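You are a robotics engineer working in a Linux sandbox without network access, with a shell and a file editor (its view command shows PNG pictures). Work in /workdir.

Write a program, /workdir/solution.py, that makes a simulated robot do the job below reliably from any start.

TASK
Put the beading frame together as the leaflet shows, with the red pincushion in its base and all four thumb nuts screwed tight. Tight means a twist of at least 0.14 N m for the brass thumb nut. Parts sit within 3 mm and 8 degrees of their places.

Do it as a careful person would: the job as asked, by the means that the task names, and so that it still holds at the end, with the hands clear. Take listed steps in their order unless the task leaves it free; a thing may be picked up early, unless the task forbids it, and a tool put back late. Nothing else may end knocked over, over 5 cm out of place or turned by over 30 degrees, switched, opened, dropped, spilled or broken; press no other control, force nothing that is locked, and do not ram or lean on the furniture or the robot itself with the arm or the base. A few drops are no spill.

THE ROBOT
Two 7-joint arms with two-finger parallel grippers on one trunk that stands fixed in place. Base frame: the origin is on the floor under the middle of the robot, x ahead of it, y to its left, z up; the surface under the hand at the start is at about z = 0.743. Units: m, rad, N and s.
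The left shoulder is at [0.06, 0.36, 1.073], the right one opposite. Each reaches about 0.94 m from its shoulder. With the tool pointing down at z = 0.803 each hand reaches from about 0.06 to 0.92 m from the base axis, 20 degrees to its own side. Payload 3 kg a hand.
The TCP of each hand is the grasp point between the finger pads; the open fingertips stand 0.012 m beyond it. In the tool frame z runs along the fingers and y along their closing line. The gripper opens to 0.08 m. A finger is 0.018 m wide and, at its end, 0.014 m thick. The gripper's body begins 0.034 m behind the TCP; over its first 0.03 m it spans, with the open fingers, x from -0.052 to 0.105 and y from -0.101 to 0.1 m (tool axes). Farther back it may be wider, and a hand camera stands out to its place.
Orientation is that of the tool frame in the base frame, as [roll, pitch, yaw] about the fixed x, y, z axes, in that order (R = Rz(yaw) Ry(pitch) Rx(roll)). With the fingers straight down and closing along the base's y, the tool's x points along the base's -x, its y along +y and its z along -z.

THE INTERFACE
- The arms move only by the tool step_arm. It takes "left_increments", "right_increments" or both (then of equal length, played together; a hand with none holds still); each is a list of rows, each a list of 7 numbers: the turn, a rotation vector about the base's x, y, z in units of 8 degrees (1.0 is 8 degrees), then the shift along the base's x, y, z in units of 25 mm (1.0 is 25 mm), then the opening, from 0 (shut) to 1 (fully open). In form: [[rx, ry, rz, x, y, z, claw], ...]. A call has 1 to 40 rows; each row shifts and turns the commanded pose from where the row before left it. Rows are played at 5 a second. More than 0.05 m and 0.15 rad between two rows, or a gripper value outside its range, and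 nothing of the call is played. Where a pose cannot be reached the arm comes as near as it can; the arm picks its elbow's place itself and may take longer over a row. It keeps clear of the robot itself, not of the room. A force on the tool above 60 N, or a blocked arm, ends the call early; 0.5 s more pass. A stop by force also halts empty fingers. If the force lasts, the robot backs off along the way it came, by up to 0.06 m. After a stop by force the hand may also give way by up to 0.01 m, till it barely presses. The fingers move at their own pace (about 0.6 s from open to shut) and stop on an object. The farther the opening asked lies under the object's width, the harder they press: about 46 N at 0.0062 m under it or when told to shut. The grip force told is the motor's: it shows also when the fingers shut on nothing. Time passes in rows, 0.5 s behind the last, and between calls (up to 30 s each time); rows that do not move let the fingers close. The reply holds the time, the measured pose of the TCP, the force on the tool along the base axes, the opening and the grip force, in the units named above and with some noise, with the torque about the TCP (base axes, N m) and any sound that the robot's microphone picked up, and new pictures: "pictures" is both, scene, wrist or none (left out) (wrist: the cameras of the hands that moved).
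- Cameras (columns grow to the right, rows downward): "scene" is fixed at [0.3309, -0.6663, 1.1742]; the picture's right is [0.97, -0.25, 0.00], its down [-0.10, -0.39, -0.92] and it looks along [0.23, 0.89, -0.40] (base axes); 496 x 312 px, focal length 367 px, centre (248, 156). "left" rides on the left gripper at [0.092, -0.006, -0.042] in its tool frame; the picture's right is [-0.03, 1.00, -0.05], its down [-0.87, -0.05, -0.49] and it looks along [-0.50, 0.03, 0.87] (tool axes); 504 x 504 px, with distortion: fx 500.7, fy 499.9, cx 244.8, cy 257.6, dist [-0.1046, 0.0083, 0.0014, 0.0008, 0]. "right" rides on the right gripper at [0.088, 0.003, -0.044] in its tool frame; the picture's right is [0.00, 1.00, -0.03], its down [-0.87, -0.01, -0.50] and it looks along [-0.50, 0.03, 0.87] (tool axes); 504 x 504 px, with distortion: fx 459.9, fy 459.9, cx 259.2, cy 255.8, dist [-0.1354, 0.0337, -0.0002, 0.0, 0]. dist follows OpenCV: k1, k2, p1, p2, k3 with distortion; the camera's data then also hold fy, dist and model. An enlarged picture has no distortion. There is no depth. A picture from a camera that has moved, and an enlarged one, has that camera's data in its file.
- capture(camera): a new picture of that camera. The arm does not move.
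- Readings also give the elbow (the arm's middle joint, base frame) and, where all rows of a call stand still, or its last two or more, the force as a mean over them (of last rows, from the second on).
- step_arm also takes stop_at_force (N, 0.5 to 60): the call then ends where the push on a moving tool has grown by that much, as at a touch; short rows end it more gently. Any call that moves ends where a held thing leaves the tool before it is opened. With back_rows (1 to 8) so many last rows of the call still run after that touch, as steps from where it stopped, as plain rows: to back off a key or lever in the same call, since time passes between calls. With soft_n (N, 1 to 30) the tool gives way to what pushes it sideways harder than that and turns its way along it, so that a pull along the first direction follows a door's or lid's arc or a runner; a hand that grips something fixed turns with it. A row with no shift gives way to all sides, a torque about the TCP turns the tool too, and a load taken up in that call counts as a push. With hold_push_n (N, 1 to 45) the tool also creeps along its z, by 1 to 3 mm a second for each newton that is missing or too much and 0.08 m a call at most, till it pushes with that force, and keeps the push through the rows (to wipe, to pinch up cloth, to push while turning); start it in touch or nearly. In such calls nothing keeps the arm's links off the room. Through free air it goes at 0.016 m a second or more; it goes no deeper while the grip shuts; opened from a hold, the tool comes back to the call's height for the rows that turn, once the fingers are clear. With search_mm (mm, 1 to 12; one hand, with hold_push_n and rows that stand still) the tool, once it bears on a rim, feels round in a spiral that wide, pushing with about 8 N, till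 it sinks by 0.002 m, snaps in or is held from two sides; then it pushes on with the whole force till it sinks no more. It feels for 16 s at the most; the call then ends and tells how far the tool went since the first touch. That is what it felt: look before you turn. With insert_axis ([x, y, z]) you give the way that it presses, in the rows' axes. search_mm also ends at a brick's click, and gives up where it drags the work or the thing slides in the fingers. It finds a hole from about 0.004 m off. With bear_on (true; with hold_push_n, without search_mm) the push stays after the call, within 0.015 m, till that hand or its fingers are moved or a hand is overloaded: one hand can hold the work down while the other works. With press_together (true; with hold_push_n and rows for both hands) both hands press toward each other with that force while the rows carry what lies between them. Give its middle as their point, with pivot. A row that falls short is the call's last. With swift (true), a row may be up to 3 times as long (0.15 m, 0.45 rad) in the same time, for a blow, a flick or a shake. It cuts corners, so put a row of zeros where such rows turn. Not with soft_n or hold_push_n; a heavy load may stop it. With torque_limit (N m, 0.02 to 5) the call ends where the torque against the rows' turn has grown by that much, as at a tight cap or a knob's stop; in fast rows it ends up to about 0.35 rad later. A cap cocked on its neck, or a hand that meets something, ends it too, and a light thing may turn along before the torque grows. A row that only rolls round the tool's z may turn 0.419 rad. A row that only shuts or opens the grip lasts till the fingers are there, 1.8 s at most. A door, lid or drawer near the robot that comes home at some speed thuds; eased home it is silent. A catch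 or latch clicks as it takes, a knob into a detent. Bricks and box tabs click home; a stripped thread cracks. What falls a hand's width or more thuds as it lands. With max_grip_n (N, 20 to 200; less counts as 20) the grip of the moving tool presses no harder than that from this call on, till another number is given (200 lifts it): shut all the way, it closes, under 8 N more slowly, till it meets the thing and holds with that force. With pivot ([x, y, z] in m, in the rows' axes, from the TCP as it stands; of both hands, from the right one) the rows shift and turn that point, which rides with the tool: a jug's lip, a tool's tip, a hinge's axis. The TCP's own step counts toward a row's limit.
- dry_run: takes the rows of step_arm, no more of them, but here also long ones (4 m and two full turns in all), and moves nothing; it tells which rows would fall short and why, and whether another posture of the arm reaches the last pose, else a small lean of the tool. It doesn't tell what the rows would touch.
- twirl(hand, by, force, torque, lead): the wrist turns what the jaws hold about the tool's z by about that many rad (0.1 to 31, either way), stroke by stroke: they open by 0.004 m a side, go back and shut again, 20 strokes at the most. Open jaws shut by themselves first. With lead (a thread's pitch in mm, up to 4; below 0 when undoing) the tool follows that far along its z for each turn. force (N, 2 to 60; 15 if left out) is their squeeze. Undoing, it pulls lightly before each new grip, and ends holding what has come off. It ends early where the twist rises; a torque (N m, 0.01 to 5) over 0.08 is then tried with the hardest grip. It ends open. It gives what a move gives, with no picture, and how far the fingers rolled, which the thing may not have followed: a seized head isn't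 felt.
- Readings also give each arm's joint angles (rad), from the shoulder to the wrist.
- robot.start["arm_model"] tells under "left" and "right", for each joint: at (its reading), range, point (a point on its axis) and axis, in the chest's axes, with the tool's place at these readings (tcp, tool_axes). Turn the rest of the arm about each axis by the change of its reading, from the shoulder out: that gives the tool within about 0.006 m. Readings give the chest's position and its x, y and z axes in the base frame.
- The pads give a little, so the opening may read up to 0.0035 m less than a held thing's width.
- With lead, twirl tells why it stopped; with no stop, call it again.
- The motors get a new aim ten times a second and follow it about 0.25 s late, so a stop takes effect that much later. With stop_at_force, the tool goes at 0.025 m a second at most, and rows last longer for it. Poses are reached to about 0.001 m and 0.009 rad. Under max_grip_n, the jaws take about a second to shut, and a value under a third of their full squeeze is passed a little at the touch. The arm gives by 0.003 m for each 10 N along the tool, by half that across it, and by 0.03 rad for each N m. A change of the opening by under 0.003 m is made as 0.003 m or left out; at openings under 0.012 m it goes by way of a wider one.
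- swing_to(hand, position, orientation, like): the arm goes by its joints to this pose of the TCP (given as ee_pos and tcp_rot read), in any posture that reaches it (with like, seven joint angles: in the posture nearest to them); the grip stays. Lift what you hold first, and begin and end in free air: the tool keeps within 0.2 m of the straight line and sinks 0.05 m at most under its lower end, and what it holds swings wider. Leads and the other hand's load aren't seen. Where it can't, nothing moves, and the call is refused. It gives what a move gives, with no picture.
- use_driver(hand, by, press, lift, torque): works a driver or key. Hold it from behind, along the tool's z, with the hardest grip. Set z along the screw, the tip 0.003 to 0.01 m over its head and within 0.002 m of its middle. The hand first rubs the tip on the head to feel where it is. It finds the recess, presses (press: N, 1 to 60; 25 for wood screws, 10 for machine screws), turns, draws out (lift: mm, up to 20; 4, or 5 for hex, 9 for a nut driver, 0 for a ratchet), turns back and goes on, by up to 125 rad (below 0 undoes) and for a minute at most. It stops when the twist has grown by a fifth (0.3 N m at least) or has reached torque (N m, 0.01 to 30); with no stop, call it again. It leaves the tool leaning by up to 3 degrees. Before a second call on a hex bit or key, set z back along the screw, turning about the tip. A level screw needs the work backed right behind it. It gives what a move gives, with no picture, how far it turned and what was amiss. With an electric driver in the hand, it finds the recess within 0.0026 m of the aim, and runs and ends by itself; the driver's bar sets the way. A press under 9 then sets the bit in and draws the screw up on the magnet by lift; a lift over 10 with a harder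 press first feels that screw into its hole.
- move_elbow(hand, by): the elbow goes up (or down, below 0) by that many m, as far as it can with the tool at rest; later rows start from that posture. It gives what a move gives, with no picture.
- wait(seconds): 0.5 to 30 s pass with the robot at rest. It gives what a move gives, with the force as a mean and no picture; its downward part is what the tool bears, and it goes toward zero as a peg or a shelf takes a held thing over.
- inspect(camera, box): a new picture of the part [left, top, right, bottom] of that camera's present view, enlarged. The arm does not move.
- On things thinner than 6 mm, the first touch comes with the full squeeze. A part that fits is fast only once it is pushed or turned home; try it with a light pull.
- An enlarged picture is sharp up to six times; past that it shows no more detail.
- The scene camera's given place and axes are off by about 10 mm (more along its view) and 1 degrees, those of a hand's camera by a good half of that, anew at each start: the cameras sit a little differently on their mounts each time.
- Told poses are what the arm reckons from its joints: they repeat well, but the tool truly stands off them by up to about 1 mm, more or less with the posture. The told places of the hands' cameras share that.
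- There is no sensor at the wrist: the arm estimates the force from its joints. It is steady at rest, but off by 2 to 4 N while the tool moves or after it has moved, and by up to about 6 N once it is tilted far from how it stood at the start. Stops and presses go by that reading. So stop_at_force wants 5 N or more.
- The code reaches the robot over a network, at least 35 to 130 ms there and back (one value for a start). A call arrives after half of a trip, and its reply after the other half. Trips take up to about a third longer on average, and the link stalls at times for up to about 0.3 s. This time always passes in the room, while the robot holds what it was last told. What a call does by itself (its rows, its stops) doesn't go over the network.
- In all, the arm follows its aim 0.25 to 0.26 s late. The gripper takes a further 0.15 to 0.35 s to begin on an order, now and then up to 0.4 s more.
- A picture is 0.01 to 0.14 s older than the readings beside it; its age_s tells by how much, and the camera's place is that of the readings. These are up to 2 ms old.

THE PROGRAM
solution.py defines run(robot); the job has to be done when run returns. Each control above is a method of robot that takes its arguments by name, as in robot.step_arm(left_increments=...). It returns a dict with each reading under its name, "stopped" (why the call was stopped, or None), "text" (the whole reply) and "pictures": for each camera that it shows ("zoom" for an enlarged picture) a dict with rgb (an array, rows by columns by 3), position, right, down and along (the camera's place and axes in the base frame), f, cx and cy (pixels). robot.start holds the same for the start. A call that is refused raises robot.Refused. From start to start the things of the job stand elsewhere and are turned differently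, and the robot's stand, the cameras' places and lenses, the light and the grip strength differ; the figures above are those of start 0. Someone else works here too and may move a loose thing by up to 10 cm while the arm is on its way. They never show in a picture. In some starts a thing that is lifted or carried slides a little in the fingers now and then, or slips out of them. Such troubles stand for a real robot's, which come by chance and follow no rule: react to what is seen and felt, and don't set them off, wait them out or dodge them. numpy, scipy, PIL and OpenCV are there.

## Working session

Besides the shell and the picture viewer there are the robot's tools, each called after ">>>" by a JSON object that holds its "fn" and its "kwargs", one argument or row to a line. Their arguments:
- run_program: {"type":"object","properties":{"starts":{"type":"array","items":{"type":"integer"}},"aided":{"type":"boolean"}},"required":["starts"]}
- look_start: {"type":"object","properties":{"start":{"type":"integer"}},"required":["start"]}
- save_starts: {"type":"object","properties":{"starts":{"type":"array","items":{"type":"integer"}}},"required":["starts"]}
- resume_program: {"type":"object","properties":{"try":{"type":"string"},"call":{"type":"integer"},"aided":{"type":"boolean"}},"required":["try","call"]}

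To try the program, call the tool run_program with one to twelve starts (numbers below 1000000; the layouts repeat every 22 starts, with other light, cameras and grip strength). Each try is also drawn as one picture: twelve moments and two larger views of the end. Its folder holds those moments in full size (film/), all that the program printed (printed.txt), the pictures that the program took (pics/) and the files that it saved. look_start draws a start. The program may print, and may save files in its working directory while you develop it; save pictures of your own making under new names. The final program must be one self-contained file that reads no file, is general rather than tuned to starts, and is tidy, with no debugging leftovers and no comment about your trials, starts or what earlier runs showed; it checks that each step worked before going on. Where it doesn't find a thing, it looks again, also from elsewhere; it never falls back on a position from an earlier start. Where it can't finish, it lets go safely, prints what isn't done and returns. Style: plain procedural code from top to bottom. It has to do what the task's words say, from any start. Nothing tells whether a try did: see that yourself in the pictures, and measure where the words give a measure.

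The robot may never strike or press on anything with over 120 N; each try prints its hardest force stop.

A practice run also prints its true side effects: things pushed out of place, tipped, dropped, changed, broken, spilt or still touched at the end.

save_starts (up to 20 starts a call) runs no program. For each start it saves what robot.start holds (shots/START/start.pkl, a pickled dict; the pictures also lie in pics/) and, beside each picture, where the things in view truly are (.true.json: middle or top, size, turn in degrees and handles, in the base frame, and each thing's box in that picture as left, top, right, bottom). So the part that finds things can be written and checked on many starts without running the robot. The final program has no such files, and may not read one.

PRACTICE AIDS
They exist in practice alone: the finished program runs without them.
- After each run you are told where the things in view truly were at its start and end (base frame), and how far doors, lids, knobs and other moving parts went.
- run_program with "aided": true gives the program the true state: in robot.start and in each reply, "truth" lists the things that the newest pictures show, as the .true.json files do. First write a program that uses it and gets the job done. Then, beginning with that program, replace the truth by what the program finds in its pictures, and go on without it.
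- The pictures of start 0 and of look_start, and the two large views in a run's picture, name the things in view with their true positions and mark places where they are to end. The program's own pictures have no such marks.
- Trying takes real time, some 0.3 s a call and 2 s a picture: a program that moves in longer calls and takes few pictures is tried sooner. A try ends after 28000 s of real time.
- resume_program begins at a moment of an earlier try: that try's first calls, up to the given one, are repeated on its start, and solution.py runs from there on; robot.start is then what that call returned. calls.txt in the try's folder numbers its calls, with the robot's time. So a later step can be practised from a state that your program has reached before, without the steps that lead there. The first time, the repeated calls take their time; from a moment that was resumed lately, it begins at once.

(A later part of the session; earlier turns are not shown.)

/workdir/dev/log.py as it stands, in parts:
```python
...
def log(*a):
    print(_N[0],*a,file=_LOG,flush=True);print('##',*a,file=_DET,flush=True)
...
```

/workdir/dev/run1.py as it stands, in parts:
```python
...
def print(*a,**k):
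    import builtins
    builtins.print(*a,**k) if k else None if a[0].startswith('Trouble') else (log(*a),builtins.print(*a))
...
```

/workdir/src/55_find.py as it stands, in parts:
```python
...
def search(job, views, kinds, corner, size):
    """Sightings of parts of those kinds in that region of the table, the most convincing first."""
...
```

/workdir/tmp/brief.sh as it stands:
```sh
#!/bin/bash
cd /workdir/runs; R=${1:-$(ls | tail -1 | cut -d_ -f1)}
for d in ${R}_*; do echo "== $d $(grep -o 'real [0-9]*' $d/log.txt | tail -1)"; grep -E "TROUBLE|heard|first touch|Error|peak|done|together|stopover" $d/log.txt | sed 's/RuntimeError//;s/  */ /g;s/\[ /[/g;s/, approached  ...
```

>>> {"fn": "run_program", "kwargs": {
  "starts": [1,6,7,21,10,4,15],
  "aided": true
}}

```text
start 1: the program ran to its end; ended at 1369 s after 911 calls; force stops 0; side effects: none; picture: runs/021_start1/film.png
truly, at the start (base frame, m): red pincushion middle [0.405, -0.039, 0.76], turned -99.0 degrees; frame leg middle [0.702, 0.084, 0.793], turned 3.0 degrees; frame leg middle [0.715, 0.03, 0.793], turned 104.0 degrees; frame leg middle [0.647, 0.071, 0.793], turned -80.0 degrees; frame leg middle [0.661, 0.017, 0.793], turned -75.0 degrees; side slat middle [0.587, 0.436, 0.761], turned 128.0 degrees; taped roller middle [0.534, 0.531, 0.767], turned -145.0 degrees; side slat middle [0.557, 0.492, 0.761], turned 118.0 degrees; taped roller middle [0.507, 0.564, 0.767], turned 37.0 degrees; brass thumb nut middle [0.497, 0.189, 0.743], turned -111.0 degrees; brass thumb nut middle [0.557, -0.152, 0.743], turned -4.0 degrees; brass thumb nut middle [0.744, -0.045, 0.743], turned -110.0 degrees; brass thumb nut middle [0.522, 0.134, 0.743], turned -9.0 degrees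; leg block middle [0.646, 0.042, 0.746], turned -76.0 degrees; bar board middle [0.553, 0.503, 0.746], turned -53.0 degrees; nut board middle [0.647, -0.111, 0.742], turned -80.0 degrees
truly, at the end (base frame, m): red pincushion middle [0.655, 0.032, 0.771], turned 125.0 degrees; frame leg middle [0.769, 0.038, 0.799], turned 149.0 degrees; frame leg middle [0.608, 0.136, 0.799], turned -35.0 degrees; frame leg middle [0.54, 0.026, 0.799], turned 149.0 degrees; frame leg middle [0.702, -0.073, 0.799], turned 149.0 degrees; side slat middle [0.574, 0.081, 0.827], turned -31.0 degrees; taped roller middle [0.689, 0.087, 0.838], turned -31.0 degrees; side slat middle [0.735, -0.017, 0.827], turned -31.0 degrees; taped roller middle [0.62, -0.023, 0.838], turned -32.0 degrees; brass thumb nut middle [0.608, 0.136, 0.851], turned 19.0 degrees; brass thumb nut middle [0.557, -0.152, 0.743], turned -4.0 degrees; brass thumb nut middle [0.703, -0.117, 0.743], turned 30.0 degrees; brass thumb nut middle [0.522, 0.134, 0.743], turned -9.0 degrees; beading frame base middle [0.655, 0.032, 0.749], turned 149.0 degrees; spray bottle middle [0.92, 0.016, 0.871], turned 140.0 degrees; nut board middle [0.631, -0.149, 0.742], turned -93.0 degrees

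start 6: the program ran to its end; ended at 1698 s after 1032 calls; force stops 0; side effects: none; picture: runs/021_start6/film.png
truly, at the start (base frame, m): red pincushion middle [0.839, -0.294, 0.758], turned -132.0 degrees; frame leg middle [0.737, -0.12, 0.79], turned 99.0 degrees; frame leg middle [0.746, -0.175, 0.79], turned -90.0 degrees; frame leg middle [0.682, -0.129, 0.79], turned 99.0 degrees; frame leg middle [0.691, -0.184, 0.79], turned 99.0 degrees; side slat middle [0.619, 0.226, 0.76], turned -71.0 degrees; taped roller middle [0.603, 0.323, 0.766], turned 16.0 degrees; side slat middle [0.587, 0.263, 0.76], turned 117.0 degrees; taped roller middle [0.571, 0.364, 0.766], turned 19.0 degrees; brass thumb nut middle [0.55, -0.104, 0.741], turned -55.0 degrees; brass thumb nut middle [0.75, -0.325, 0.746], turned 87.0 degrees; brass thumb nut middle [0.786, -0.371, 0.741], turned 40.0 degrees; brass thumb nut middle [0.601, -0.251, 0.741], turned 115.0 degrees; beading frame base middle [0.663, 0.056, 0.747], turned -82.0 degrees; bar board middle [0.595, 0.294, 0.744], turned -71.0 degrees; leg block middle [0.678, -0.158, 0.744], turned -81.0 degrees
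truly, at the end (base frame, m): red pincushion middle [0.663, 0.056, 0.768], turned -129.0 degrees; frame leg middle [0.74, -0.028, 0.796], turned 94.0 degrees; frame leg middle [0.612, -0.046, 0.796], turned -85.0 degrees; frame leg middle [0.713, 0.159, 0.796], turned 94.0 degrees; frame leg middle [0.585, 0.141, 0.796], turned -175.0 degrees; side slat middle [0.649, 0.15, 0.824], turned -82.0 degrees; taped roller middle [0.6, 0.047, 0.835], turned -82.0 degrees; side slat middle [0.677, -0.037, 0.824], turned 98.0 degrees; taped roller middle [0.726, 0.065, 0.835], turned 98.0 degrees; brass thumb nut middle [0.713, 0.159, 0.848], turned 131.0 degrees; brass thumb nut middle [0.585, 0.141, 0.848], turned -7.0 degrees; brass thumb nut middle [0.612, -0.046, 0.848], turned -112.0 degrees; brass thumb nut middle [0.74, -0.028, 0.848], turned -170.0 degrees
The frame is together and its four nuts are tight.

start 7: the program ran to its end; ended at 832 s after 385 calls; force stops 0; side effects: none; picture: runs/021_start7/film.png
truly, at the start (base frame, m): red pincushion middle [0.832, -0.317, 0.76], turned 168.0 degrees; frame leg middle [0.832, -0.167, 0.792], turned -105.0 degrees; frame leg middle [0.815, -0.219, 0.792], turned -122.0 degrees; frame leg middle [0.78, -0.151, 0.792], turned 73.0 degrees; frame leg middle [0.763, -0.203, 0.792], turned 73.0 degrees; side slat middle [0.799, 0.225, 0.761], turned 73.0 degrees; taped roller middle [0.838, 0.305, 0.767], turned 166.0 degrees; side slat middle [0.829, 0.261, 0.761], turned -109.0 degrees; taped roller middle [0.841, 0.365, 0.767], turned 168.0 degrees; brass thumb nut middle [0.662, -0.058, 0.743], turned 91.0 degrees; brass thumb nut middle [0.678, -0.366, 0.747], turned -86.0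 degrees; brass thumb nut middle [0.889, -0.201, 0.743], turned -15.0 degrees; brass thumb nut middle [0.639, -0.274, 0.743], turned 101.0 degrees; glue bottle middle [0.569, 0.159, 0.824], turned 32.0 degrees; spray bottle middle [0.59, 0.308, 0.871], turned -145.0 degrees; purple flower trim middle [0.709, -0.438, 0.758], turned -47.0 degrees
truly, at the end (base frame, m): red pincushion middle [0.524, -0.198, 0.757], turned -45.0 degrees; frame leg middle [0.832, -0.167, 0.792], turned -105.0 degrees; frame leg middle [0.815, -0.219, 0.792], turned -122.0 degrees; frame leg middle [0.78, -0.151, 0.792], turned 73.0 degrees; frame leg middle [0.763, -0.203, 0.792], turned 73.0 degrees; side slat middle [0.799, 0.225, 0.761], turned 73.0 degrees; taped roller middle [0.838, 0.305, 0.767], turned 166.0 degrees; side slat middle [0.829, 0.261, 0.761], turned -109.0 degrees; taped roller middle [0.841, 0.365, 0.767], turned 168.0 degrees; brass thumb nut middle [0.662, -0.058, 0.743], turned 91.0 degrees; brass thumb nut middle [0.678, -0.366, 0.747], turned -86.0 degrees; brass thumb nut middle [0.889, -0.201, 0.743], turned -15.0 degrees; brass thumb nut middle [0.639, -0.274, 0.743], turned 101.0 degrees; spray bottle middle [0.59, 0.308, 0.871], turned -145.0 degrees; bar board middle [0.821, 0.286, 0.746], turned -98.0 degrees; glue bottle middle [0.569, 0.159, 0.824], turned 32.0 degrees

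start 21: the program ran to its end; ended at 1011 s after 586 calls; force stops 0; side effects: frame leg is still touched; picture: runs/021_start21/film.png
truly, at the start (base frame, m): red pincushion middle [0.531, -0.137, 0.762], turned 78.0 degrees; frame leg middle [0.749, -0.101, 0.794], turned 88.0 degrees; frame leg middle [0.747, -0.154, 0.794], turned -14.0 degrees; frame leg middle [0.695, -0.099, 0.794], turned 83.0 degrees; frame leg middle [0.694, -0.153, 0.794], turned 88.0 degrees; side slat middle [0.725, 0.334, 0.764], turned 110.0 degrees; taped roller middle [0.688, 0.431, 0.77], turned -163.0 degrees; side slat middle [0.718, 0.389, 0.764], turned 111.0 degrees; taped roller middle [0.662, 0.466, 0.77], turned -159.0 degrees; brass thumb nut middle [0.713, -0.323, 0.746], turned -170.0 degrees; brass thumb nut middle [0.641, -0.193, 0.746], turned 104.0 degrees; brass thumb nut middle [0.534, -0.009, 0.746], turned -167.0 degrees; brass thumb nut middle [0.525, -0.063, 0.746], turned 1.0 degrees; purple flower trim middle [0.56, -0.392, 0.76], turned -62.0 degrees; beading frame base middle [0.663, 0.13, 0.752], turned -136.0 degrees; pink flower trim middle [0.623, -0.402, 0.76], turned -25.0 degrees
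truly, at the end (base frame, m): red pincushion middle [0.664, 0.127, 0.773], turned 80.0 degrees; frame leg middle [0.722, -0.13, 1.166], turned 133.0 degrees; frame leg middle [0.639, 0.019, 0.8], turned -48.0 degrees; frame leg middle [0.774, 0.144, 0.8], turned 43.0 degrees; frame leg middle [0.689, 0.235, 0.8], turned -47.0 degrees; side slat middle [0.725, 0.334, 0.764], turned 110.0 degrees; taped roller middle [0.688, 0.431, 0.77], turned -163.0 degrees; side slat middle [0.718, 0.389, 0.764], turned 111.0 degrees; taped roller middle [0.662, 0.466, 0.77], turned -159.0 degrees; brass thumb nut middle [0.713, -0.323, 0.746], turned -170.0 degrees; brass thumb nut middle [0.641, -0.193, 0.746], turned 104.0 degrees; brass thumb nut middle [0.534, -0.009, 0.746], turned -167.0 degrees; brass thumb nut middle [0.525, -0.063, 0.746], turned 1.0 degrees; leg block middle [0.686, -0.125, 0.749], turned -92.0 degrees

start 10: the program ran to its end; ended at 1505 s after 995 calls; force stops 0; side effects: none; picture: runs/021_start10/film.png
truly, at the start (base frame, m): red pincushion middle [0.51, 0.117, 0.759], turned -63.0 degrees; frame leg middle [0.796, -0.039, 0.792], turned -72.0 degrees; frame leg middle [0.803, -0.093, 0.792], turned -163.0 degrees; frame leg middle [0.742, -0.046, 0.792], turned -166.0 degrees; frame leg middle [0.749, -0.1, 0.792], turned 97.0 degrees; side slat middle [0.502, 0.318, 0.76], turned 78.0 degrees; taped roller middle [0.521, 0.427, 0.768], turned -173.0 degrees; side slat middle [0.527, 0.373, 0.762], turned -89.0 degrees; taped roller middle [0.502, 0.467, 0.768], turned 8.0 degrees; brass thumb nut middle [0.826, 0.099, 0.743], turned -176.0 degrees; brass thumb nut middle [0.643, -0.329, 0.743], turned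 108.0 degrees; brass thumb nut middle [0.587, -0.191, 0.743], turned -44.0 degrees; brass thumb nut middle [0.71, -0.202, 0.748], turned 151.0 degrees; bar board middle [0.512, 0.395, 0.747], turned -82.0 degrees; leg block middle [0.736, -0.074, 0.746], turned -83.0 degrees; beading frame base middle [0.673, 0.131, 0.749], turned -75.0 degrees
truly, at the end (base frame, m): red pincushion middle [0.621, 0.156, 0.77], turned -107.0 degrees; frame leg middle [0.642, 0.046, 0.797], turned -113.0 degrees; frame leg middle [0.599, 0.266, 0.797], turned 157.0 degrees; frame leg middle [0.715, 0.217, 0.797], turned 157.0 degrees; frame leg middle [0.526, 0.096, 0.797], turned 66.0 degrees; side slat middle [0.657, 0.242, 0.825], turned 67.0 degrees; taped roller middle [0.563, 0.181, 0.836], turned 67.0 degrees; side slat middle [0.585, 0.071, 0.825], turned -113.0 degrees; taped roller middle [0.679, 0.131, 0.836], turned 67.0 degrees; brass thumb nut middle [0.45, -0.01, 0.743], turned 43.0 degrees; brass thumb nut middle [0.526, 0.096, 0.848], turned 14.0 degrees; brass thumb nut middle [0.715, 0.217, 0.848], turned 30.0 degrees; brass thumb nut middle [0.71, -0.202, 0.748], turned 151.0 degrees; leg block middle [0.737, -0.075, 0.746], turned -83.0 degrees; nut board middle [0.788, -0.224, 0.741], turned 118.0 degrees; beading frame base middle [0.62, 0.156, 0.749], turned -113.0 degrees

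start 4: the program ran to its end; ended at 693 s after 441 calls; force stops 0; side effects: frame slat is still touched; picture: runs/021_start4/film.png
truly, at the start (base frame, m): red pincushion middle [0.529, -0.247, 0.771], turned 80.0 degrees; frame leg middle [0.75, -0.247, 0.802], turned 56.0 degrees; frame leg middle [0.721, -0.291, 0.802], turned 65.0 degrees; frame leg middle [0.706, -0.218, 0.802], turned 53.0 degrees; frame leg middle [0.677, -0.262, 0.802], turned 56.0 degrees; side slat middle [0.722, 0.164, 0.775], turned -85.0 degrees; taped roller middle [0.697, 0.252, 0.78], turned -170.0 degrees; side slat middle [0.718, 0.211, 0.775], turned 95.0 degrees; taped roller middle [0.709, 0.306, 0.78], turned 5.0 degrees; brass thumb nut middle [0.753, -0.346, 0.755], turned -127.0 degrees; brass thumb nut middle [0.837, -0.414, 0.755], turned 84.0 degrees; brass thumb nut middle [0.609, -0.307, 0.766], turned -63.0 degrees; brass thumb nut middle [0.73, -0.407, 0.755], turned 140.0 degrees; nut board middle [0.617, -0.359, 0.754], turned -112.0 degrees; purple flower trim middle [0.602, -0.494, 0.768], turned -76.0 degrees; leg block middle [0.685, -0.235, 0.758], turned -124.0 degrees
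truly, at the end (base frame, m): red pincushion middle [0.757, -0.021, 0.781], turned -55.0 degrees; frame leg middle [0.71, 0.075, 0.808], turned -8.0 degrees; frame leg middle [0.804, -0.118, 0.808], turned -8.0 degrees; frame leg middle [0.83, 0.058, 0.808], turned 82.0 degrees; frame leg middle [0.684, -0.101, 0.808], turned 81.0 degrees; side slat middle [0.384, -0.028, 1.119], turned 82.0 degrees; taped roller middle [0.697, 0.252, 0.78], turned -170.0 degrees; side slat middle [0.718, 0.211, 0.775], turned 95.0 degrees; taped roller middle [0.709, 0.306, 0.78], turned 5.0 degrees; brass thumb nut middle [0.753, -0.346, 0.755], turned -127.0 degrees; brass thumb nut middle [0.837, -0.414, 0.755], turned 84.0 degrees; brass thumb nut middle [0.609, -0.307, 0.766], turned -63.0 degrees; brass thumb nut middle [0.73, -0.407, 0.755], turned 140.0 degrees

start 15: the program ran to its end; ended at 1261 s after 866 calls; force stops 0; side effects: frame nut is still touched; frame nut was turned back after it was tightened; picture: runs/021_start15/film.png
truly, at the start (base frame, m): red pincushion middle [0.398, 0.117, 0.76], turned 44.0 degrees; frame leg middle [0.653, 0.093, 0.791], turned -61.0 degrees; frame leg middle [0.668, 0.043, 0.791], turned 27.0 degrees; frame leg middle [0.603, 0.078, 0.791], turned 103.0 degrees; frame leg middle [0.618, 0.028, 0.791], turned -172.0 degrees; side slat middle [0.572, 0.505, 0.764], turned 105.0 degrees; taped roller middle [0.548, 0.591, 0.77], turned -170.0 degrees; side slat middle [0.557, 0.544, 0.764], turned -70.0 degrees; taped roller middle [0.539, 0.638, 0.77], turned 10.0 degrees; brass thumb nut middle [0.431, 0.196, 0.744], turned 82.0 degrees; brass thumb nut middle [0.768, -0.072, 0.744],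 turned 96.0 degrees; brass thumb nut middle [0.582, -0.156, 0.75], turned 99.0 degrees; brass thumb nut middle [0.421, -0.032, 0.744], turned 82.0 degrees; glue bottle middle [0.334, 0.477, 0.825], turned 38.0 degrees; bar board middle [0.553, 0.566, 0.749], turned -80.0 degrees; leg block middle [0.603, 0.05, 0.747], turned -73.0 degrees
truly, at the end (base frame, m): red pincushion middle [0.543, 0.226, 0.77], turned 80.0 degrees; frame leg middle [0.472, 0.146, 0.796], turned -7.0 degrees; frame leg middle [0.494, 0.318, 0.797], turned 173.0 degrees; frame leg middle [0.358, -0.282, 0.748], turned -49.0 degrees; frame leg middle [0.614, 0.305, 0.796], turned 173.0 degrees; side slat middle [0.415, -0.313, 0.749], turned -52.0 degrees; taped roller middle [0.464, 0.235, 0.81], turned 69.0 degrees; side slat middle [0.554, 0.31, 0.823], turned -96.0 degrees; taped roller middle [0.452, -0.317, 0.748], turned 137.0 degrees; brass thumb nut middle [0.431, 0.196, 0.744], turned 82.0 degrees; brass thumb nut middle [0.546, 0.237, 1.079], turned 101.0 degrees; brass thumb nut middle [0.399, -0.247, 0.75], turned 131.0 degrees; brass thumb nut middle [0.42, -0.032, 0.744], turned 80.0 degrees; beading frame base middle [0.543, 0.226, 0.75], turned -97.0 degrees; leaflet middle [0.856, 0.233, 0.864], turned -68.0 degrees; glue bottle middle [0.334, 0.477, 0.825], turned 38.0 degrees
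```

```bash
cd /workdir; sed -i 's/Error|out of reach|done/Error|peak|done|together/' tmp/brief.sh; tmp/brief.sh
```

```text
== 021_start1 real 690
763 TROUBLE ('the frame is not where it was')
781 TROUBLE ('the frame is not where it was')
799 TROUBLE ('the frame is not where it was')
819 TROUBLE ('the frame is not where it was')
837 TROUBLE ('the frame is not where it was')
855 TROUBLE ('the frame is not where it was')
875 TROUBLE ('the frame is not where it was')
893 TROUBLE ('the frame is not where it was')
911 TROUBLE ('the frame is not where it was')
: the frame is not where it was
 if _TR['bad']>=9: raise KeyError('too many')
KeyError: 'too many'
911 peak MB 284 cpu 102
== 021_start10 real 970
153 TAKE nut left [825.4 99.4 749.5] cost 3.3 tilt 15 open 39 stopover
728 TROUBLE ('the place for the nut is not where it was')
864 TROUBLE ('the fingers did not close on the nut as they should')
882 TROUBLE ('the frame is not where it was')
900 TROUBLE ('the frame is not where it was')
919 TROUBLE ('the frame is not where it was')
939 TROUBLE ('the frame is not where it was')
957 TROUBLE ('the frame is not where it was')
975 TROUBLE ('the frame is not where it was')
995 TROUBLE ('the frame is not where it was')
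: the frame is not where it was
 if _TR['bad']>=9: raise KeyError('too many')
KeyError: 'too many'
995 peak MB 281 cpu 116
== 021_start15 real 768
136 TROUBLE ('the cushion has moved')
151 TAKE cushion right [347. 52.3 760.2] cost 5.5 tilt 21 open 45 stopover
452 ! the left tool went since the first touch: [-0.0005, 0.0009, -0.0137]
505 ! the left tool went since the first touch: [0.0005, 0.0005, -0.0008]
506 TROUBLE ('the slat did not go home')
526 ! the left tool went since the first touch: [-0.0005, 0.0002, -0.0007]
527 TROUBLE ('the slat did not go home')
762 TROUBLE ('the left hand did not get there: stopped in row 33 (left hand): the arm was blocked (forearm on something outside); the commanded pose i
771 TROUBLE ('the left hand did not get there: out of reach')
775 TROUBLE ('the left hand did not get there: out of reach')
828 TROUBLE ('the place for the nut is not where it was')
848 TROUBLE ('the place for the nut is not where it was')
866 TROUBLE ('the place for the nut is not where it was')
: the place for the nut is not where it was
 if _TR['bad']>=9: raise KeyError('too many')
KeyError: 'too many'
866 peak MB 285 cpu 117
== 021_start21 real 329
282 ! the right tool went since the first touch: [-0.0009, -0.0019, -0.0007]
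284 TROUBLE ('the right hand did not get there: out of reach')
354 TROUBLE ('the place for the leg is not where it was')
379 TROUBLE ('the place for the leg is not where it was')
404 TROUBLE ('the place for the leg is not where it was')
466 TROUBLE ('the place for the leg is not where it was')
488 TROUBLE ('the place for the leg is not where it was')
511 TROUBLE ('the place for the leg is not where it was')
562 TROUBLE ('the place for the leg is not where it was')
586 TROUBLE ('the place for the leg is not where it was')
: the place for the leg is not where it was
 if _TR['bad']>=9: raise KeyError('too many')
KeyError: 'too many'
586 peak MB 282 cpu 130
== 021_start4 real 412
137 ! the right tool went since the first touch: [-0.0011, 0.0003, -0.0128]
393 TROUBLE ('the place for the slat is not where it was')
417 TROUBLE ('the place for the slat is not where it was')
441 TROUBLE ('the place for the slat is not where it was')
441 TROUBLE ('the slat cannot be brought there as it is held')
441 TROUBLE ('the slat cannot be brought there as it is held')
441 TROUBLE ('the slat cannot be brought there as it is held')
441 TROUBLE ('the slat cannot be brought there as it is held')
441 TROUBLE ('the slat cannot be brought there as it is held')
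441 TROUBLE ('the slat cannot be brought there as it is held')
: the slat cannot be brought there as it is held
 if _TR['bad']>=9: raise KeyError('too many')
KeyError: 'too many'
441 peak MB 293 cpu 78
== 021_start6 real 1669
1032 The frame is together and its four nuts are tight.
1032 peak MB 280 cpu 77
== 021_start7 
125 TROUBLE ('the cushion has moved')
137 TAKE cushion right [880.9 -353.4 759. ] cost 6.9 tilt 24 open 56 stopover
188 TROUBLE ('the cushion is not where it was seen')
301 TROUBLE ('the cushion is not where it was seen')
326 TROUBLE ('the cushion is not where it was seen')
385 TROUBLE ('a cushion is nowhere to be seen')
385 TROUBLE ('a cushion is nowhere to be seen')
385 TROUBLE ('a cushion is nowhere to be seen')
385 TROUBLE ('a cushion is nowhere to be seen')
385 TROUBLE ('a cushion is nowhere to be seen')
: a cushion is nowhere to be seen
 if _TR['bad']>=9: raise KeyError('too many')
KeyError: 'too many'
385 peak MB 281 cpu 190
```

```bash
cd /workdir; cat > tmp/lg.sh <<'E'
#!/bin/bash
# lg.sh RUN a b [width]
awk -v a=$2 -v b=$3 '$1>=a && $1<=b' /workdir/runs/$1/log.txt | sed "s/RuntimeError//;s/  */ /g;s/\[ /[/g;s/ \]/]/g;s/('\(.\)', \([0-9]*\)),\?/\1\2/g;s/ t [0-9.]* real [0-9]*//" | cut -c1-${4:-170}
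E
chmod +x tmp/lg.sh; tmp/lg.sh 021_start1 0 200; tmp/lg.sh 021_start1 640 800; echo; tmp/lg.sh 021_start10 660 900; echo;  tmp/lg.sh 021_start6 600 1100 | grep turned
```

```text
97 examine cushion [0.7 1.3 9.4] tilt 0 0.58
97 examine cushion [9.2 -5. 19.3] tilt 68 0.15
97 examine cushion [1.2 -0.1 2.1] tilt 0 0.18
97 examine cushion [-3.4 -2.2 -0.1] tilt 0 0.04
97 examine cushion [-1.7 24.9 23.2] tilt 69 0.00
97 examine cushion [-10.1 -9.6 16.3] tilt 67 0.14
97 examine cushion [-7.5 -14.9 11.1] tilt 67 0.08
97 examine cushion [8.3 -2.7 5.4] tilt 67 0.00
97 examine cushion [-11.9 -16. 23.6] tilt 68 0.00
97 examine cushion [-6.3 9.6 7.3] tilt 68 0.00
97 stock [647.8 240.8 762.] 0.9950 [c58 l70 l67 l67 l62 s82 s79 r78 r78 n74 n69 n68 n65]
105 ! left hand out of reach, approached as far as the arm can: row 1
111 examine cushion [0.4 -1.1 0.6] tilt 0 0.61
111 TAKE cushion left [405.6 -39.9 772.9] cost 0.4 tilt 15 open 57 
121 hold [-0.1 0. -0.4] [-0. -0. 0.] 0.46 w 0.0336
124 ! left hand out of reach, approached as far as the arm can: row 1
130 seat [647.4 240.6 761.8] [-0.4 -0.2 -0.2] [-0. -0. -0.] 0.44 0.69 tilt 15
134 hold [0.1 -0. 0.3] [0. -0. -0.] 0.39 w 0.0336
136 lower [0.1 -0.1 1.4] [-0. -0.1 -0.1]
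144 sits [0.4 -0.4 2.] [-0.1 -0.1 0.] 0.53
147 ! left hand out of reach, approached as far as the arm can: row 1
156 examine leg [0.3 -0.6 0.4] tilt 0 0.58
156 TAKE leg left [647.6 70.7 814.6] cost 0.8 tilt 0 open 34 
169 hold [0. -0. -0.1] [0. 0. -0.] 0.81 w 0.019
171 ! left hand out of reach, approached as far as the arm can: row 1
177 ! left hand out of reach, approached as far as the arm can: row 1
180 seat [729.1 160. 762.6] [-0.3 -0.3 0.7] [0. 0. 0.] 0.43 0.73 tilt 0
183 ! left hand out of reach, approached as far as the arm can: row 1
186 hold [0. -0.1 -0.1] [0. 0. -0.] 0.77 w 0.019
193 lower [0.8 -0.2 0.4] [-0.1 0.1 0.1]
198 ! left hand out of reach, approached as far as the arm can: row 1
642 nut right [0. -0.3 0.5] gap 6.2 turned 3.7 tilt 0
695 ! stopped in row 6 (right hand): the torque grew by the amount asked; the commanded pose is now the measured one
700 ! stopped in row 3 (right hand): the torque grew by the amount asked; the commanded pose is now the measured one
706 ! stopped in row 3 (right hand): the torque grew by the amount asked; the commanded pose is now the measured one
711 ! stopped in row 4 (right hand): the torque grew by the amount asked; the commanded pose is now the measured one
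716 ! stopped in row 3 (right hand): the torque grew by the amount asked; the commanded pose is now the measured one
721 ! stopped in row 3 (right hand): the torque grew by the amount asked; the commanded pose is now the measured one
727 ! stopped in row 3 (right hand): the torque grew by the amount asked; the commanded pose is now the measured one
732 ! stopped in row 10 (right hand): the torque grew by the amount asked; the commanded pose is now the measured one
737 ! stopped in row 3 (right hand): the torque grew by the amount asked; the commanded pose is now the measured one
742 ! stopped in row 3 (right hand): the torque grew by the amount asked; the commanded pose is now the measured one
763 stock [647.8 240.8 762.] 0.9950 [n74 n65 n65]
763 TROUBLE ('the frame is not where it was')
781 stock [647.8 240.8 762.] 0.9950 [n74 n65 n65]
781 TROUBLE ('the frame is not where it was')
799 stock [647.8 240.8 762.] 0.9950 [n74 n65 n65]
799 TROUBLE ('the frame is not where it was')

671 ! stopped in row 28 (right hand): the torque grew by the amount asked; the commanded pose is now the measured one
677 ! stopped in row 4 (right hand): the torque grew by the amount asked; the commanded pose is now the measured one
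685 nut right [-1.2 1.5 -0.] gap 0.8 turned 35.3 tilt 0 4.2:2 4.2:1 4.2:12 1.2:2 4.2:16 1.2:1 4.2:-2 4.2:2 3.6:25 0.1:25
698 examine nut [-0.2 -0.5 -2.8] tilt 0 0.65
698 TAKE nut left [585.8 -190.9 748.8] cost 0.5 tilt 7 open 39 
708 hold [-0. -0.1 0.1] [0. -0. 0.] 0.74 w 0.024
728 stock [676. 129.8 761.1] 0.9751 [n67 n61]
728 TROUBLE ('the place for the nut is not where it was')
733 ! left hand out of reach, approached as far as the arm can: row 1
736 seat [718.8 233.5 848.1] [0.1 -0.1 0.2] [0. 0. 0.] 0.56 0.57 tilt 7
740 hold [0. 0.1 -0.2] [0. -0. -0.] 0.74 w 0.0239
742 lower [0.3 0.5 -1.] [0. -0. 0.1]
744 started 3.7
752 nut left [0.1 -0.5 -0.] gap 5.2 turned 3.7 tilt 0
802 ! stopped in row 6 (left hand): the torque grew by the amount asked; the commanded pose is now the measured one
807 ! stopped in row 3 (left hand): the torque grew by the amount asked; the commanded pose is now the measured one
812 ! stopped in row 3 (left hand): the torque grew by the amount asked; the commanded pose is now the measured one
817 ! stopped in row 3 (left hand): the torque grew by the amount asked; the commanded pose is now the measured one
822 ! stopped in row 3 (left hand): the torque grew by the amount asked; the commanded pose is now the measured one
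827 ! stopped in row 3 (left hand): the torque grew by the amount asked; the commanded pose is now the measured one
832 ! stopped in row 3 (left hand): the torque grew by the amount asked; the commanded pose is now the measured one
841 ! stopped in row 3 (left hand): the torque grew by the amount asked; the commanded pose is now the measured one
847 ! stopped in row 3 (left hand): the torque grew by the amount asked; the commanded pose is now the measured one
852 ! stopped in row 4 (left hand): the torque grew by the amount asked; the commanded pose is now the measured one
858 ! stopped in row 3 (left hand): the held thing left the tool; the commanded pose is now the measured one
864 TROUBLE ('the fingers did not close on the nut as they should')
882 stock [676. 129.8 761.1] 0.9751 [n61 n35]
882 TROUBLE ('the frame is not where it was')
900 stock [676. 129.8 761.1] 0.9751 [n61 n35]
900 TROUBLE ('the frame is not where it was')

660 nut right [0.3 -0.2 0.4] gap -0.1 turned 42.2 tilt 0 4.2:16 1.2:2 4.2:-7 4.2:3 4.2:2 4.2:0 4.2:1 4.2:-1 4.2:0 4.2:-1 0.8:25 1.2:38
712 nut left [-0.4 -0.8 0.3] gap 6.9 turned 3.7 tilt 0
782 nut left [-0.1 -0.9 0.4] gap 1.1 turned 42.4 tilt 0 4.2:2 4.2:3 4.2:10 4.2:-3 4.2:5 4.2:-1 4.2:2 4.2:-5 3.7:20 0.1:20 0.1:34 0.1:21
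828 nut right [0.1 -0.5 0.2] gap 6.0 turned 3.7 tilt 0
913 nut right [0. -0.4 0.] gap -0.1 turned 42.3 tilt 0 4.2:16 1.2:-9 4.2:19 1.2:2 4.2:1 4.2:4 4.2:-4 4.2:10 4.2:15 1.2:3 4.2:14 0.1:17 0.5:32 0.2:15
956 nut right [0.4 -0.7 0.4] gap 6.3 turned 3.7 tilt 0
1030 nut right [0.1 -0.9 0.2] gap -0.2 turned 42.5 tilt 0 4.2:1 4.2:-4 4.2:11 4.2:1 4.2:3 4.2:3 4.2:1 4.2:2 3.8:28 0.1:17 0.3:28 0.2:19
```

```bash
cd /workdir; grep -l twirl dev/*.py; cat tmp/det.py; python3 tmp/det.py 021_start1 693 713
```

```text
dev/exp1.py
dev/n1.py
import sys,re,glob
R,a,b=sys.argv[1],int(sys.argv[2]),int(sys.argv[3]);on=False
for l in open(f'/workdir/runs/{R}/detail.txt'):
    m=re.match(r'(\d+) ',l)
    if m: on=a<=int(m[1])<=b
    if on and not l.startswith(('   settled','##    !')):
        l=re.sub(r"'(left|right)_increments': ",'',l).replace('step_ ','').replace("'",'').replace('torque_limit','tq').replace('stop_at_force','sf').replace('max_grip_n','g').replace(' []','').replace(',','')
        l=re.sub(r'; the commanded.*','',l);l=re.sub(r'\((left|right) hand\): ','',l);l=re.sub(r'T \[\S+ \S+ (\S+)\]',r'Tz \1',l)
        print(re.sub(r' +',' ',l).replace('[ ','[').strip()[:170])
693 979.0 r {1} [602.7 134.9 863.3] F [1.6 0.4 0.1] Tz 0.06 w 0.0356
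694 980.1 r {1 g: 200} [602.7 134.9 863.2] F [1.4 0.4 -0.2] Tz 0.06 w 0.0246
695 981.8 r {32 tq: 0.45} [602.3 135.7 863.1] F [0.6 -0.3 -1.6] Tz -0.09 w 0.0246 [stopped in row 6 the torque grew by the amount asked
696 983.0 r {1} [602.2 135.7 863.1] F [0.5 -0.3 -1.7] Tz -0.09 w 0.0357
697 984.2 r {3} [602. 135.9 863.3] F [0.8 0.6 0.4] Tz -0.1 w 0.0357
698 984.9 r {1} [602.1 135.9 863.2] F [0.9 0.5 0.0] Tz -0.08 w 0.0357
699 986.1 r {1 g: 200} [602.3 135.5 863.1] F [0.6 0.0 -0.5] Tz -0.07 w 0.0246
700 987.2 r {32 tq: 0.45} [602.4 135.5 863.2] F [0.6 1.1 -0.1] Tz 0.02 w 0.0246 [stopped in row 3 the torque grew by the amount asked
701 988.4 r {1} [602.3 135.5 863.2] F [0.6 0.7 -0.1] Tz 0.03 w 0.0356
702 989.4 r {2} [602. 136.1 863.4] F [1.3 -0.7 -0.7] Tz -0.04 w 0.0356
703 990.1 r {1} [602. 136. 863.3] F [1.2 -0.5 -0.7] Tz -0.04 w 0.0356
704 990.9 r {1} [602.8 135.1 862.7] F [0.2 0.6 0.3] Tz -0.02 w 0.0356
705 992.0 r {1 g: 200} [602.7 135.2 862.6] F [0.6 0.3 0.2] Tz -0.02 w 0.0249
706 993.2 r {32 tq: 0.45} [602.3 135.9 862.6] F [1.6 -0.6 2.2] Tz 0.02 w 0.0248 [stopped in row 3 the torque grew by the amount asked
707 994.4 r {1} [602.3 135.9 862.6] F [1.0 -0.3 1.8] Tz 0.04 w 0.0358
708 995.3 r {2} [602.6 135.8 862.8] F [-0.4 -0.1 0.5] Tz -0.02 w 0.0358
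709 996.1 r {1} [602.4 135.7 862.8] F [-0.3 -0.1 0.8] Tz -0.02 w 0.0358
710 997.3 r {1 g: 200} [602.5 135.7 862.8] F [-0.5 -0.1 0.4] Tz -0.02 w 0.0246
711 998.5 r {32 tq: 0.45} [602. 136.3 862.8] F [0.2 -0.1 -0.7] Tz -0.09 w 0.0246 [stopped in row 4 the torque grew by the amount asked
712 999.4 r {1} [602. 136.3 862.8] F [-0.2 0.1 -1.0] Tz -0.09 w 0.0357
713 1000.4 r {2} [602.7 135.4 863.1] F [-0.8 -0.5 -0.5] Tz -0.1 w 0.0357
```

```bash
cd /workdir; cat > tmp/q3.py <<'E'
import re,sys
for R in sys.argv[1:]:
    out=[]
    for l in open(f'/workdir/runs/{R}/detail.txt'):
        m=re.match(r"(\d+) (\S+) step_ (\w) (\{.*?\}).*F \[(.*?)\] T \[(.*?)\] w (\S+)",l)
        if m and 'torque_limit' in m[4]:
            k=eval(m[4]);s=re.search(r'stopped in row (\d+)',l)
            out.append('%s%s/%d'%('' if k['torque_limit']>.4 else '*',s[1] if s else '-',list(k.values())[0]))
        elif 'nut ' in l and 'gap' in l and out: print(R,' '.join(out));out=[]
    if out: print(R,' '.join(out))
E
python3 tmp/q3.py 017_start{5,9,2,3} 021_start{1,6,10} | cut -c1-200; cat dev/n1.py; ls runs | tr '\n' ' ' | cut -c300-900; cat runs/014_start0/log.txt runs/015_start0/log.txt | cut -c1-220 | head -30
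```

```text
017_start5 -/33 -/33 -/33 -/33 -/33 -/23 *-/40 *-/40 *-/4 *-/40 *-/40 *-/4 *40/40 *5/40 *4/33 *-/40 *-/40 *-/4 *17/40 *40/40 *-/22 *6/40 *9/40 *-/40 *4/25 *-/18 *3/40
017_start5 -/33 -/33 -/33 -/33 -/33 -/23 *-/40 *-/40 *-/4 *24/40 *-/40 *-/20 *29/40 *20/40 *5/40 *37/40 *6/36
017_start5 -/33 -/33 -/33 -/33 -/33 -/23 *-/40 *5/40 *-/39 *-/40 *18/40 *-/25 *25/40 *3/40 *13/40 *-/40 *-/29 *3/40 *4/40 *-/40 *15/34 *-/17 *8/40
017_start5 -/33 -/33 -/33 -/33 -/33 -/23 *-/40 *-/40 *-/4 *-/40 *-/40 *-/4 *-/40 *-/40 *-/4 *10/40 *21/40 *-/40 *-/8 *10/40 *14/40 *4/40 *4/40 *3/40 *5/40 *-/40 *-/31 *10/40 *4/40 *28/40
017_start9 -/33 -/33 -/33 -/33 -/33 -/23 *36/40 *-/40 *-/8 *15/40 *4/40 *16/40 *12/40 *15/40 *-/34 *13/40
017_start9 -/33 -/33 -/33 -/33 -/33 -/23 *-/40 *-/40 *-/4 *22/40 *30/40 *13/40 *-/36 *20/40 *14/40 *-/40 *4/5
017_start9 -/33 -/33 -/33 -/33 -/33 -/23 *-/40 *-/40 *-/4 *6/40 *7/40 *5/40
017_start9 -/33 -/33 -/33 -/33 -/33 -/23 *-/40 *-/40 *-/4 *10/40 *9/40 *5/40 *4/40 *4/40
021_start1 -/12 -/12 -/12 -/12 -/12 -/12 -/32 -/32 -/32 6/32 3/32 3/32 4/32 3/32 3/32 3/32 10/32 3/32 3/18
021_start6 -/12 -/18 -/12 -/12 -/12 -/12 -/12 -/32 -/32 -/32 7/32 -/18
021_start6 -/12 -/12 -/12 -/12 -/12 -/12 -/32 -/32 30/32 4/18 3/18 4/18
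021_start6 -/12 -/18 -/12 -/18 -/12 -/12 -/12 -/32 -/32 -/18 -/32 3/18 8/18 4/18
021_start6 -/12 -/12 -/12 -/12 -/12 -/12 -/32 -/32 30/32 3/18 5/18 4/18
021_start10 -/12 -/12 -/12 -/18 -/12 -/18 -/12 -/32 28/32 4/18
021_start10 -/12 -/12 -/12 -/12 -/12 -/18 -/12 -/32 6/32 3/32 3/32 3/32 3/32 3/32 3/32 3/32 3/32 4/32 3/32
def tr(job,h):
    picture(job,h);p=place_of(job['_target'])
    log('truth',[(t['name'][:7],t['centre'],t['yaw'],t['tilt'],t['foot_top_z']) for t in job['now']['truth'] if 'base' in t['name'] or ('nut' in t['name'] and length(p-t['centre'])<.04)],'tcp',place_of(tool_pose(job,h))*1e3,'j7',job['now'][h+'_joint angles'][6],job['now'][h+'_wrist_force'],job['now'][h+'_torque'],job['now'][h+'_grip_width'],job['now']['clock'])
def run(robot):
    job=_restore(robot,'/workdir/runs/013_start0/ck590.pkl');h='right'
    tr(job,h)
    for i in range(9):
        r=call(job,'twirl',hand=h,by=5,force=15,torque=.2,lead=1.0 if i<2 else .01);tr(job,h)
        if r['stopped']: break
    _dump()
tart0 015_start0 016_start0 017_start1 017_start15 017_start2 017_start3 017_start5 017_start6 017_start8 017_start9 018_start0 019_start0 020_start17 021_start1 021_start10 021_start15 021_start21 021_start4 021_start6 021_start7 
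592 truth [('brass t', [0.54, 0.088, 0.856], -123.0, 1, [0.85, 0.863]), ('beading', [0.623, 0.155, 0.755], -106.0, 0, [0.743, 0.767])] tcp [540.3  87.7 863.5] j7 -0.881 [1.4, -1.3, 0.1] [0.21, 0.24, 0.07] 0.0229 852.9
593    ! fingers rolled: 4.992
593    ! strokes: 3
595 truth [('brass t', [0.541, 0.086, 0.855], -48.0, 0, [0.848, 0.861]), ('beading', [0.623, 0.155, 0.755], -106.0, 0, [0.743, 0.767])] tcp [541.1  85.6 862.4] j7 0.593 [-0.6, -0.8, 1.2] [-0.03, 0.29, -0.08] 0.0363 873.5
596    ! fingers rolled: 4.992
596    ! strokes: 4
598 truth [('brass t', [0.541, 0.086, 0.854], 27.0, 0, [0.848, 0.861]), ('beading', [0.623, 0.155, 0.755], -106.0, 0, [0.743, 0.767])] tcp [541.1  85.3 862.7] j7 -0.665 [0.5, -1.0, -0.2] [0.22, 0.25, -0.1] 0.0363 904.8
599    ! fingers rolled: 4.992
599    ! strokes: 3
601 truth [('brass t', [0.541, 0.086, 0.853], 101.0, 0, [0.847, 0.86]), ('beading', [0.623, 0.155, 0.755], -106.0, 0, [0.743, 0.767])] tcp [541.5  84.3 862.8] j7 1.035 [-0.3, -1.4, 1.2] [0.06, 0.18, -0.21] 0.0374 926.2
602    ! fingers rolled: 4.992
602    ! strokes: 3
604 truth [('brass t', [0.541, 0.086, 0.853], 177.0, 0, [0.846, 0.859]), ('beading', [0.623, 0.155, 0.755], -106.0, 0, [0.743, 0.767])] tcp [541.4  84.2 863.1] j7 -0.195 [-0.4, -1.5, 1.6] [0.17, 0.22, 0.15] 0.0363 957.0
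605    ! fingers rolled: 4.992
605    ! strokes: 3
607 truth [('brass t', [0.541, 0.086, 0.852], -109.0, 0, [0.845, 0.858]), ('beading', [0.623, 0.155, 0.755], -106.0, 0, [0.743, 0.767])] tcp [541.4  84.  863.9] j7 1.503 [-0.1, -1.5, 1.5] [0.2, 0.16, -0.06] 0.0363 978.4
608    ! fingers rolled: 4.992
608    ! strokes: 3
610 truth [('brass t', [0.541, 0.086, 0.851], -34.0, 0, [0.845, 0.858]), ('beading', [0.623, 0.155, 0.755], -106.0, 0, [0.743, 0.767])] tcp [542.1  83.7 864.2] j7 0.281 [1.7, -1.0, 0.8] [-0.1, 0.47, 0.01] 0.0361 1008.0
611    ! fingers rolled: 2.985
611    ! strokes: 4
611    ! stopped: the twist at the wrist rose to the torque asked for
613 truth [('brass t', [0.541, 0.086, 0.851], 144.0, 0, [0.844, 0.857]), ('beading', [0.623, 0.155, 0.755], -106.0, 0, [0.743, 0.767])] tcp [541.4  82.7 864.3] j7 -0.508 [0.3, -1.1, 0.8] [0.24, 0.09, -0.17] 0.0361 1035.8
613 -0.6407103167812955 -0.508
622 cmd 2.4 lag 0.003 -0.07 -0.08 [0.4, -1.4, 0.0] [161.0, 144.0, -106.0]
625 cmd 4.7 lag 0.003 -0.02 -0.03 [0.4, -0.7, 0.8] [161.0, 144.0, -106.0]
628 cmd 7.0 lag 0.003 0.06 0.06 [-0.6, -1.0, -0.4] [161.0, 144.0, -106.0]
631 cmd 9.3 lag 0.004 0.01 0.0 [0.2, -1.0, -0.3] [161.0, 144.0, -106.0]
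634 cmd 11.6 lag 0.004 -0.01 -0.02 [-0.1, -1.0, 1.2] [161.0, 144.0, -106.0]
637 cmd 13.9 lag 0.002 -0.05 -0.06 [-0.2, -0.7, 0.6] [161.0, 144.0, -106.0]
```

```bash
cd /workdir; sed -i 's/| cut -c1-/| grep -v -E "as far as the arm can: row 1$|examine cushion.* 0\\.[01].$" | cut -c1-/' tmp/lg.sh; tmp/lg.sh 021_start21 225 410; echo; tmp/lg.sh 021_start4 325 441|uniq; echo;  tmp/lg.sh 021_start7 100 330
```

```text
233 sits [0.4 0.2 0.7] [-0.4 0.1 0.4] 0.45
250 examine leg [0.5 0.3 0.3] tilt 0 0.52
250 TAKE leg right [747.2 -155.3 812.5] cost 0.7 tilt 7 open 33 
261 hold [-0.1 0.2 -0.3] [-0. -0. 0.] 0.68 w 0.0184
272 seat [640. 21.2 765.1] [0.1 0.6 1.1] [0. 0. -0.] 0.35 0.79 tilt 8
275 hold [0. -0.4 0.1] [0. -0. -0.] 0.46 w 0.0184
282 ! the right tool went since the first touch: [-0.0009, -0.0019, -0.0007]
282 lower [-0.8 -2.2 -0.6] [0.5 -0.6 -2.]
284 TROUBLE ('the right hand did not get there: out of reach')
301 stock [664.3 126.9 764.] 0.9613 [l63 l55 s74 s72 r77 r75 n74 n70 n67 n58]
320 examine leg [0.5 0.9 0.3] tilt 0 0.52
320 TAKE leg right [749. -100.3 815.8] cost 0.8 tilt 0 open 33 
329 hold [0. -0. 0.1] [-0. 0. 0.] 0.80 w 0.0184
354 stock [664.4 127.4 764.] 0.9613 [l60 s78 s72 r77 r75 n74 n70 n68 n58]
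354 TROUBLE ('the place for the leg is not where it was')
379 stock [664.2 127.3 764.] 0.9613 [l60 s78 s72 r77 r75 n74 n70 n69 n58]
379 TROUBLE ('the place for the leg is not where it was')
404 stock [664.3 127.3 764.] 0.9613 [l60 s79 s72 r77 r75 n74 n70 n69 n58]
404 TROUBLE ('the place for the leg is not where it was')
409 hold [-0. -0.3 0.] [0. 0. -0.] 0.78 w 0.0184

327 seat [684. -100.5 773.2] [1.3 0.1 0.5] [0. -0. -0.] 0.49 0.70 tilt 0
330 hold [-0. -0.1 -0.8] [0. -0. -0.] 0.80 w 0.0178
337 lower [0.3 0.2 0.3] [-0.1 -0.2 0.1]
346 sits [1.2 0.1 0.5] [0.2 0.2 -0.8] 0.64
359 examine slat [1.3 0.2 -2.7] tilt 0 0.73
359 TAKE slat left [722.9 162.8 776.7] cost 1.2 tilt 23 open 31 
370 hold [0.5 -0. -0.2] [0. 9. -0.] 0.89 w 0.0216
393 stock [755.8 -21.7 772.7] 0.9344 [s73 r78 r76 n76 n76 n75 n69]
393 TROUBLE ('the place for the slat is not where it was')
417 stock [755.8 -21.7 772.7] 0.9344 [s73 r78 r76 n76 n76 n75 n69]
417 TROUBLE ('the place for the slat is not where it was')
441 stock [755.8 -21.7 772.7] 0.9344 [s73 r78 r76 n76 n76 n75 n69]
441 TROUBLE ('the place for the slat is not where it was')
441 TROUBLE ('the slat cannot be brought there as it is held')
441 s held")
441 peak MB 293 cpu 78

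106 examine cushion [-1.3 0.5 4.6] tilt 0 0.66
106 TAKE cushion right [831.3 -318.6 772.7] cost 1.6 tilt 30 open 56 
125 examine cushion [-13.1 10.8 7.5] tilt 65 0.47
125 stock [818.2 20.8 761.1] 0.9740 [c47 l60 l60 l59 l58 s74 s73 r75 r73 n72 n66 n53 n52]
125 TROUBLE ('the cushion has moved')
137 examine cushion [0.1 0.2 0.3] tilt 66 0.42
137 TAKE cushion right [880.9 -353.4 759.] cost 6.9 tilt 24 open 56 stopover
147 hold [-0.5 -0.2 -1.2] [-0. 0. -0.] 0.49 w 0.0318
152 hold [0. -0.1 0.4] [0. -0. -0.] 0.50 w 0.0317
170 examine cushion [0.6 0.1 -0.4] tilt 69 0.22
188 examine cushion [-11.1 -12.7 8.6] tilt 69 0.28
188 stock [818.2 20.8 761.1] 0.9740 [l60 l60 l59 l58 s74 s73 r75 r73 n55 n53 n52 n42]
188 TROUBLE ('the cushion is not where it was seen')
203 stock [818.7 21.2 761.1] 0.9740 [l65 l61 l60 l59 s87 s74 r75 r73 n55 n55 n53 n52]
234 examine cushion [-16.3 -7.4 3.8] tilt 68 0.26
234 stock [818.2 21. 761.1] 0.9740 [l63 l62 l61 l60 s74 s72 r76 r73 n72 n68 n64 n61]
246 stock [819.3 21. 761.1] 0.9740 [l68 l67 l64 l63 s74 s72 r76 r73 n72 n70 n64 n61]
261 stock [818.3 21.1 761.1] 0.9740 [l68 l67 l64 l63 s74 s72 r76 r73 n76 n72 n64 n61]
273 examine cushion [0.8 2.2 -0.9] tilt 0 0.42
273 stock [818.3 20.8 761.1] 0.9740 [c42 l68 l67 l64 l63 s74 s72 r76 r73 n72 n64 n61 n52]
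285 examine cushion [-14.9 -25.4 -0.9] tilt 67 0.20
301 examine cushion [-12.6 -12.1 7.5] tilt 72 0.31
301 stock [818.3 20.8 761.1] 0.9740 [c31 l68 l67 l64 l63 s74 s72 r76 r73 n72 n61 n49 n49]
301 TROUBLE ('the cushion is not where it was seen')
311 examine cushion [-0.6 0.1 1.9] tilt 74 0.25
326 examine cushion [-10.3 -12.1 8.1] tilt 68 0.30
326 stock [818.3 20.8 761.1] 0.9740 [l68 l67 l64 l63 s74 s72 r76 r73 n72 n67 n61 n52]
326 TROUBLE ('the cushion is not where it was seen')
```

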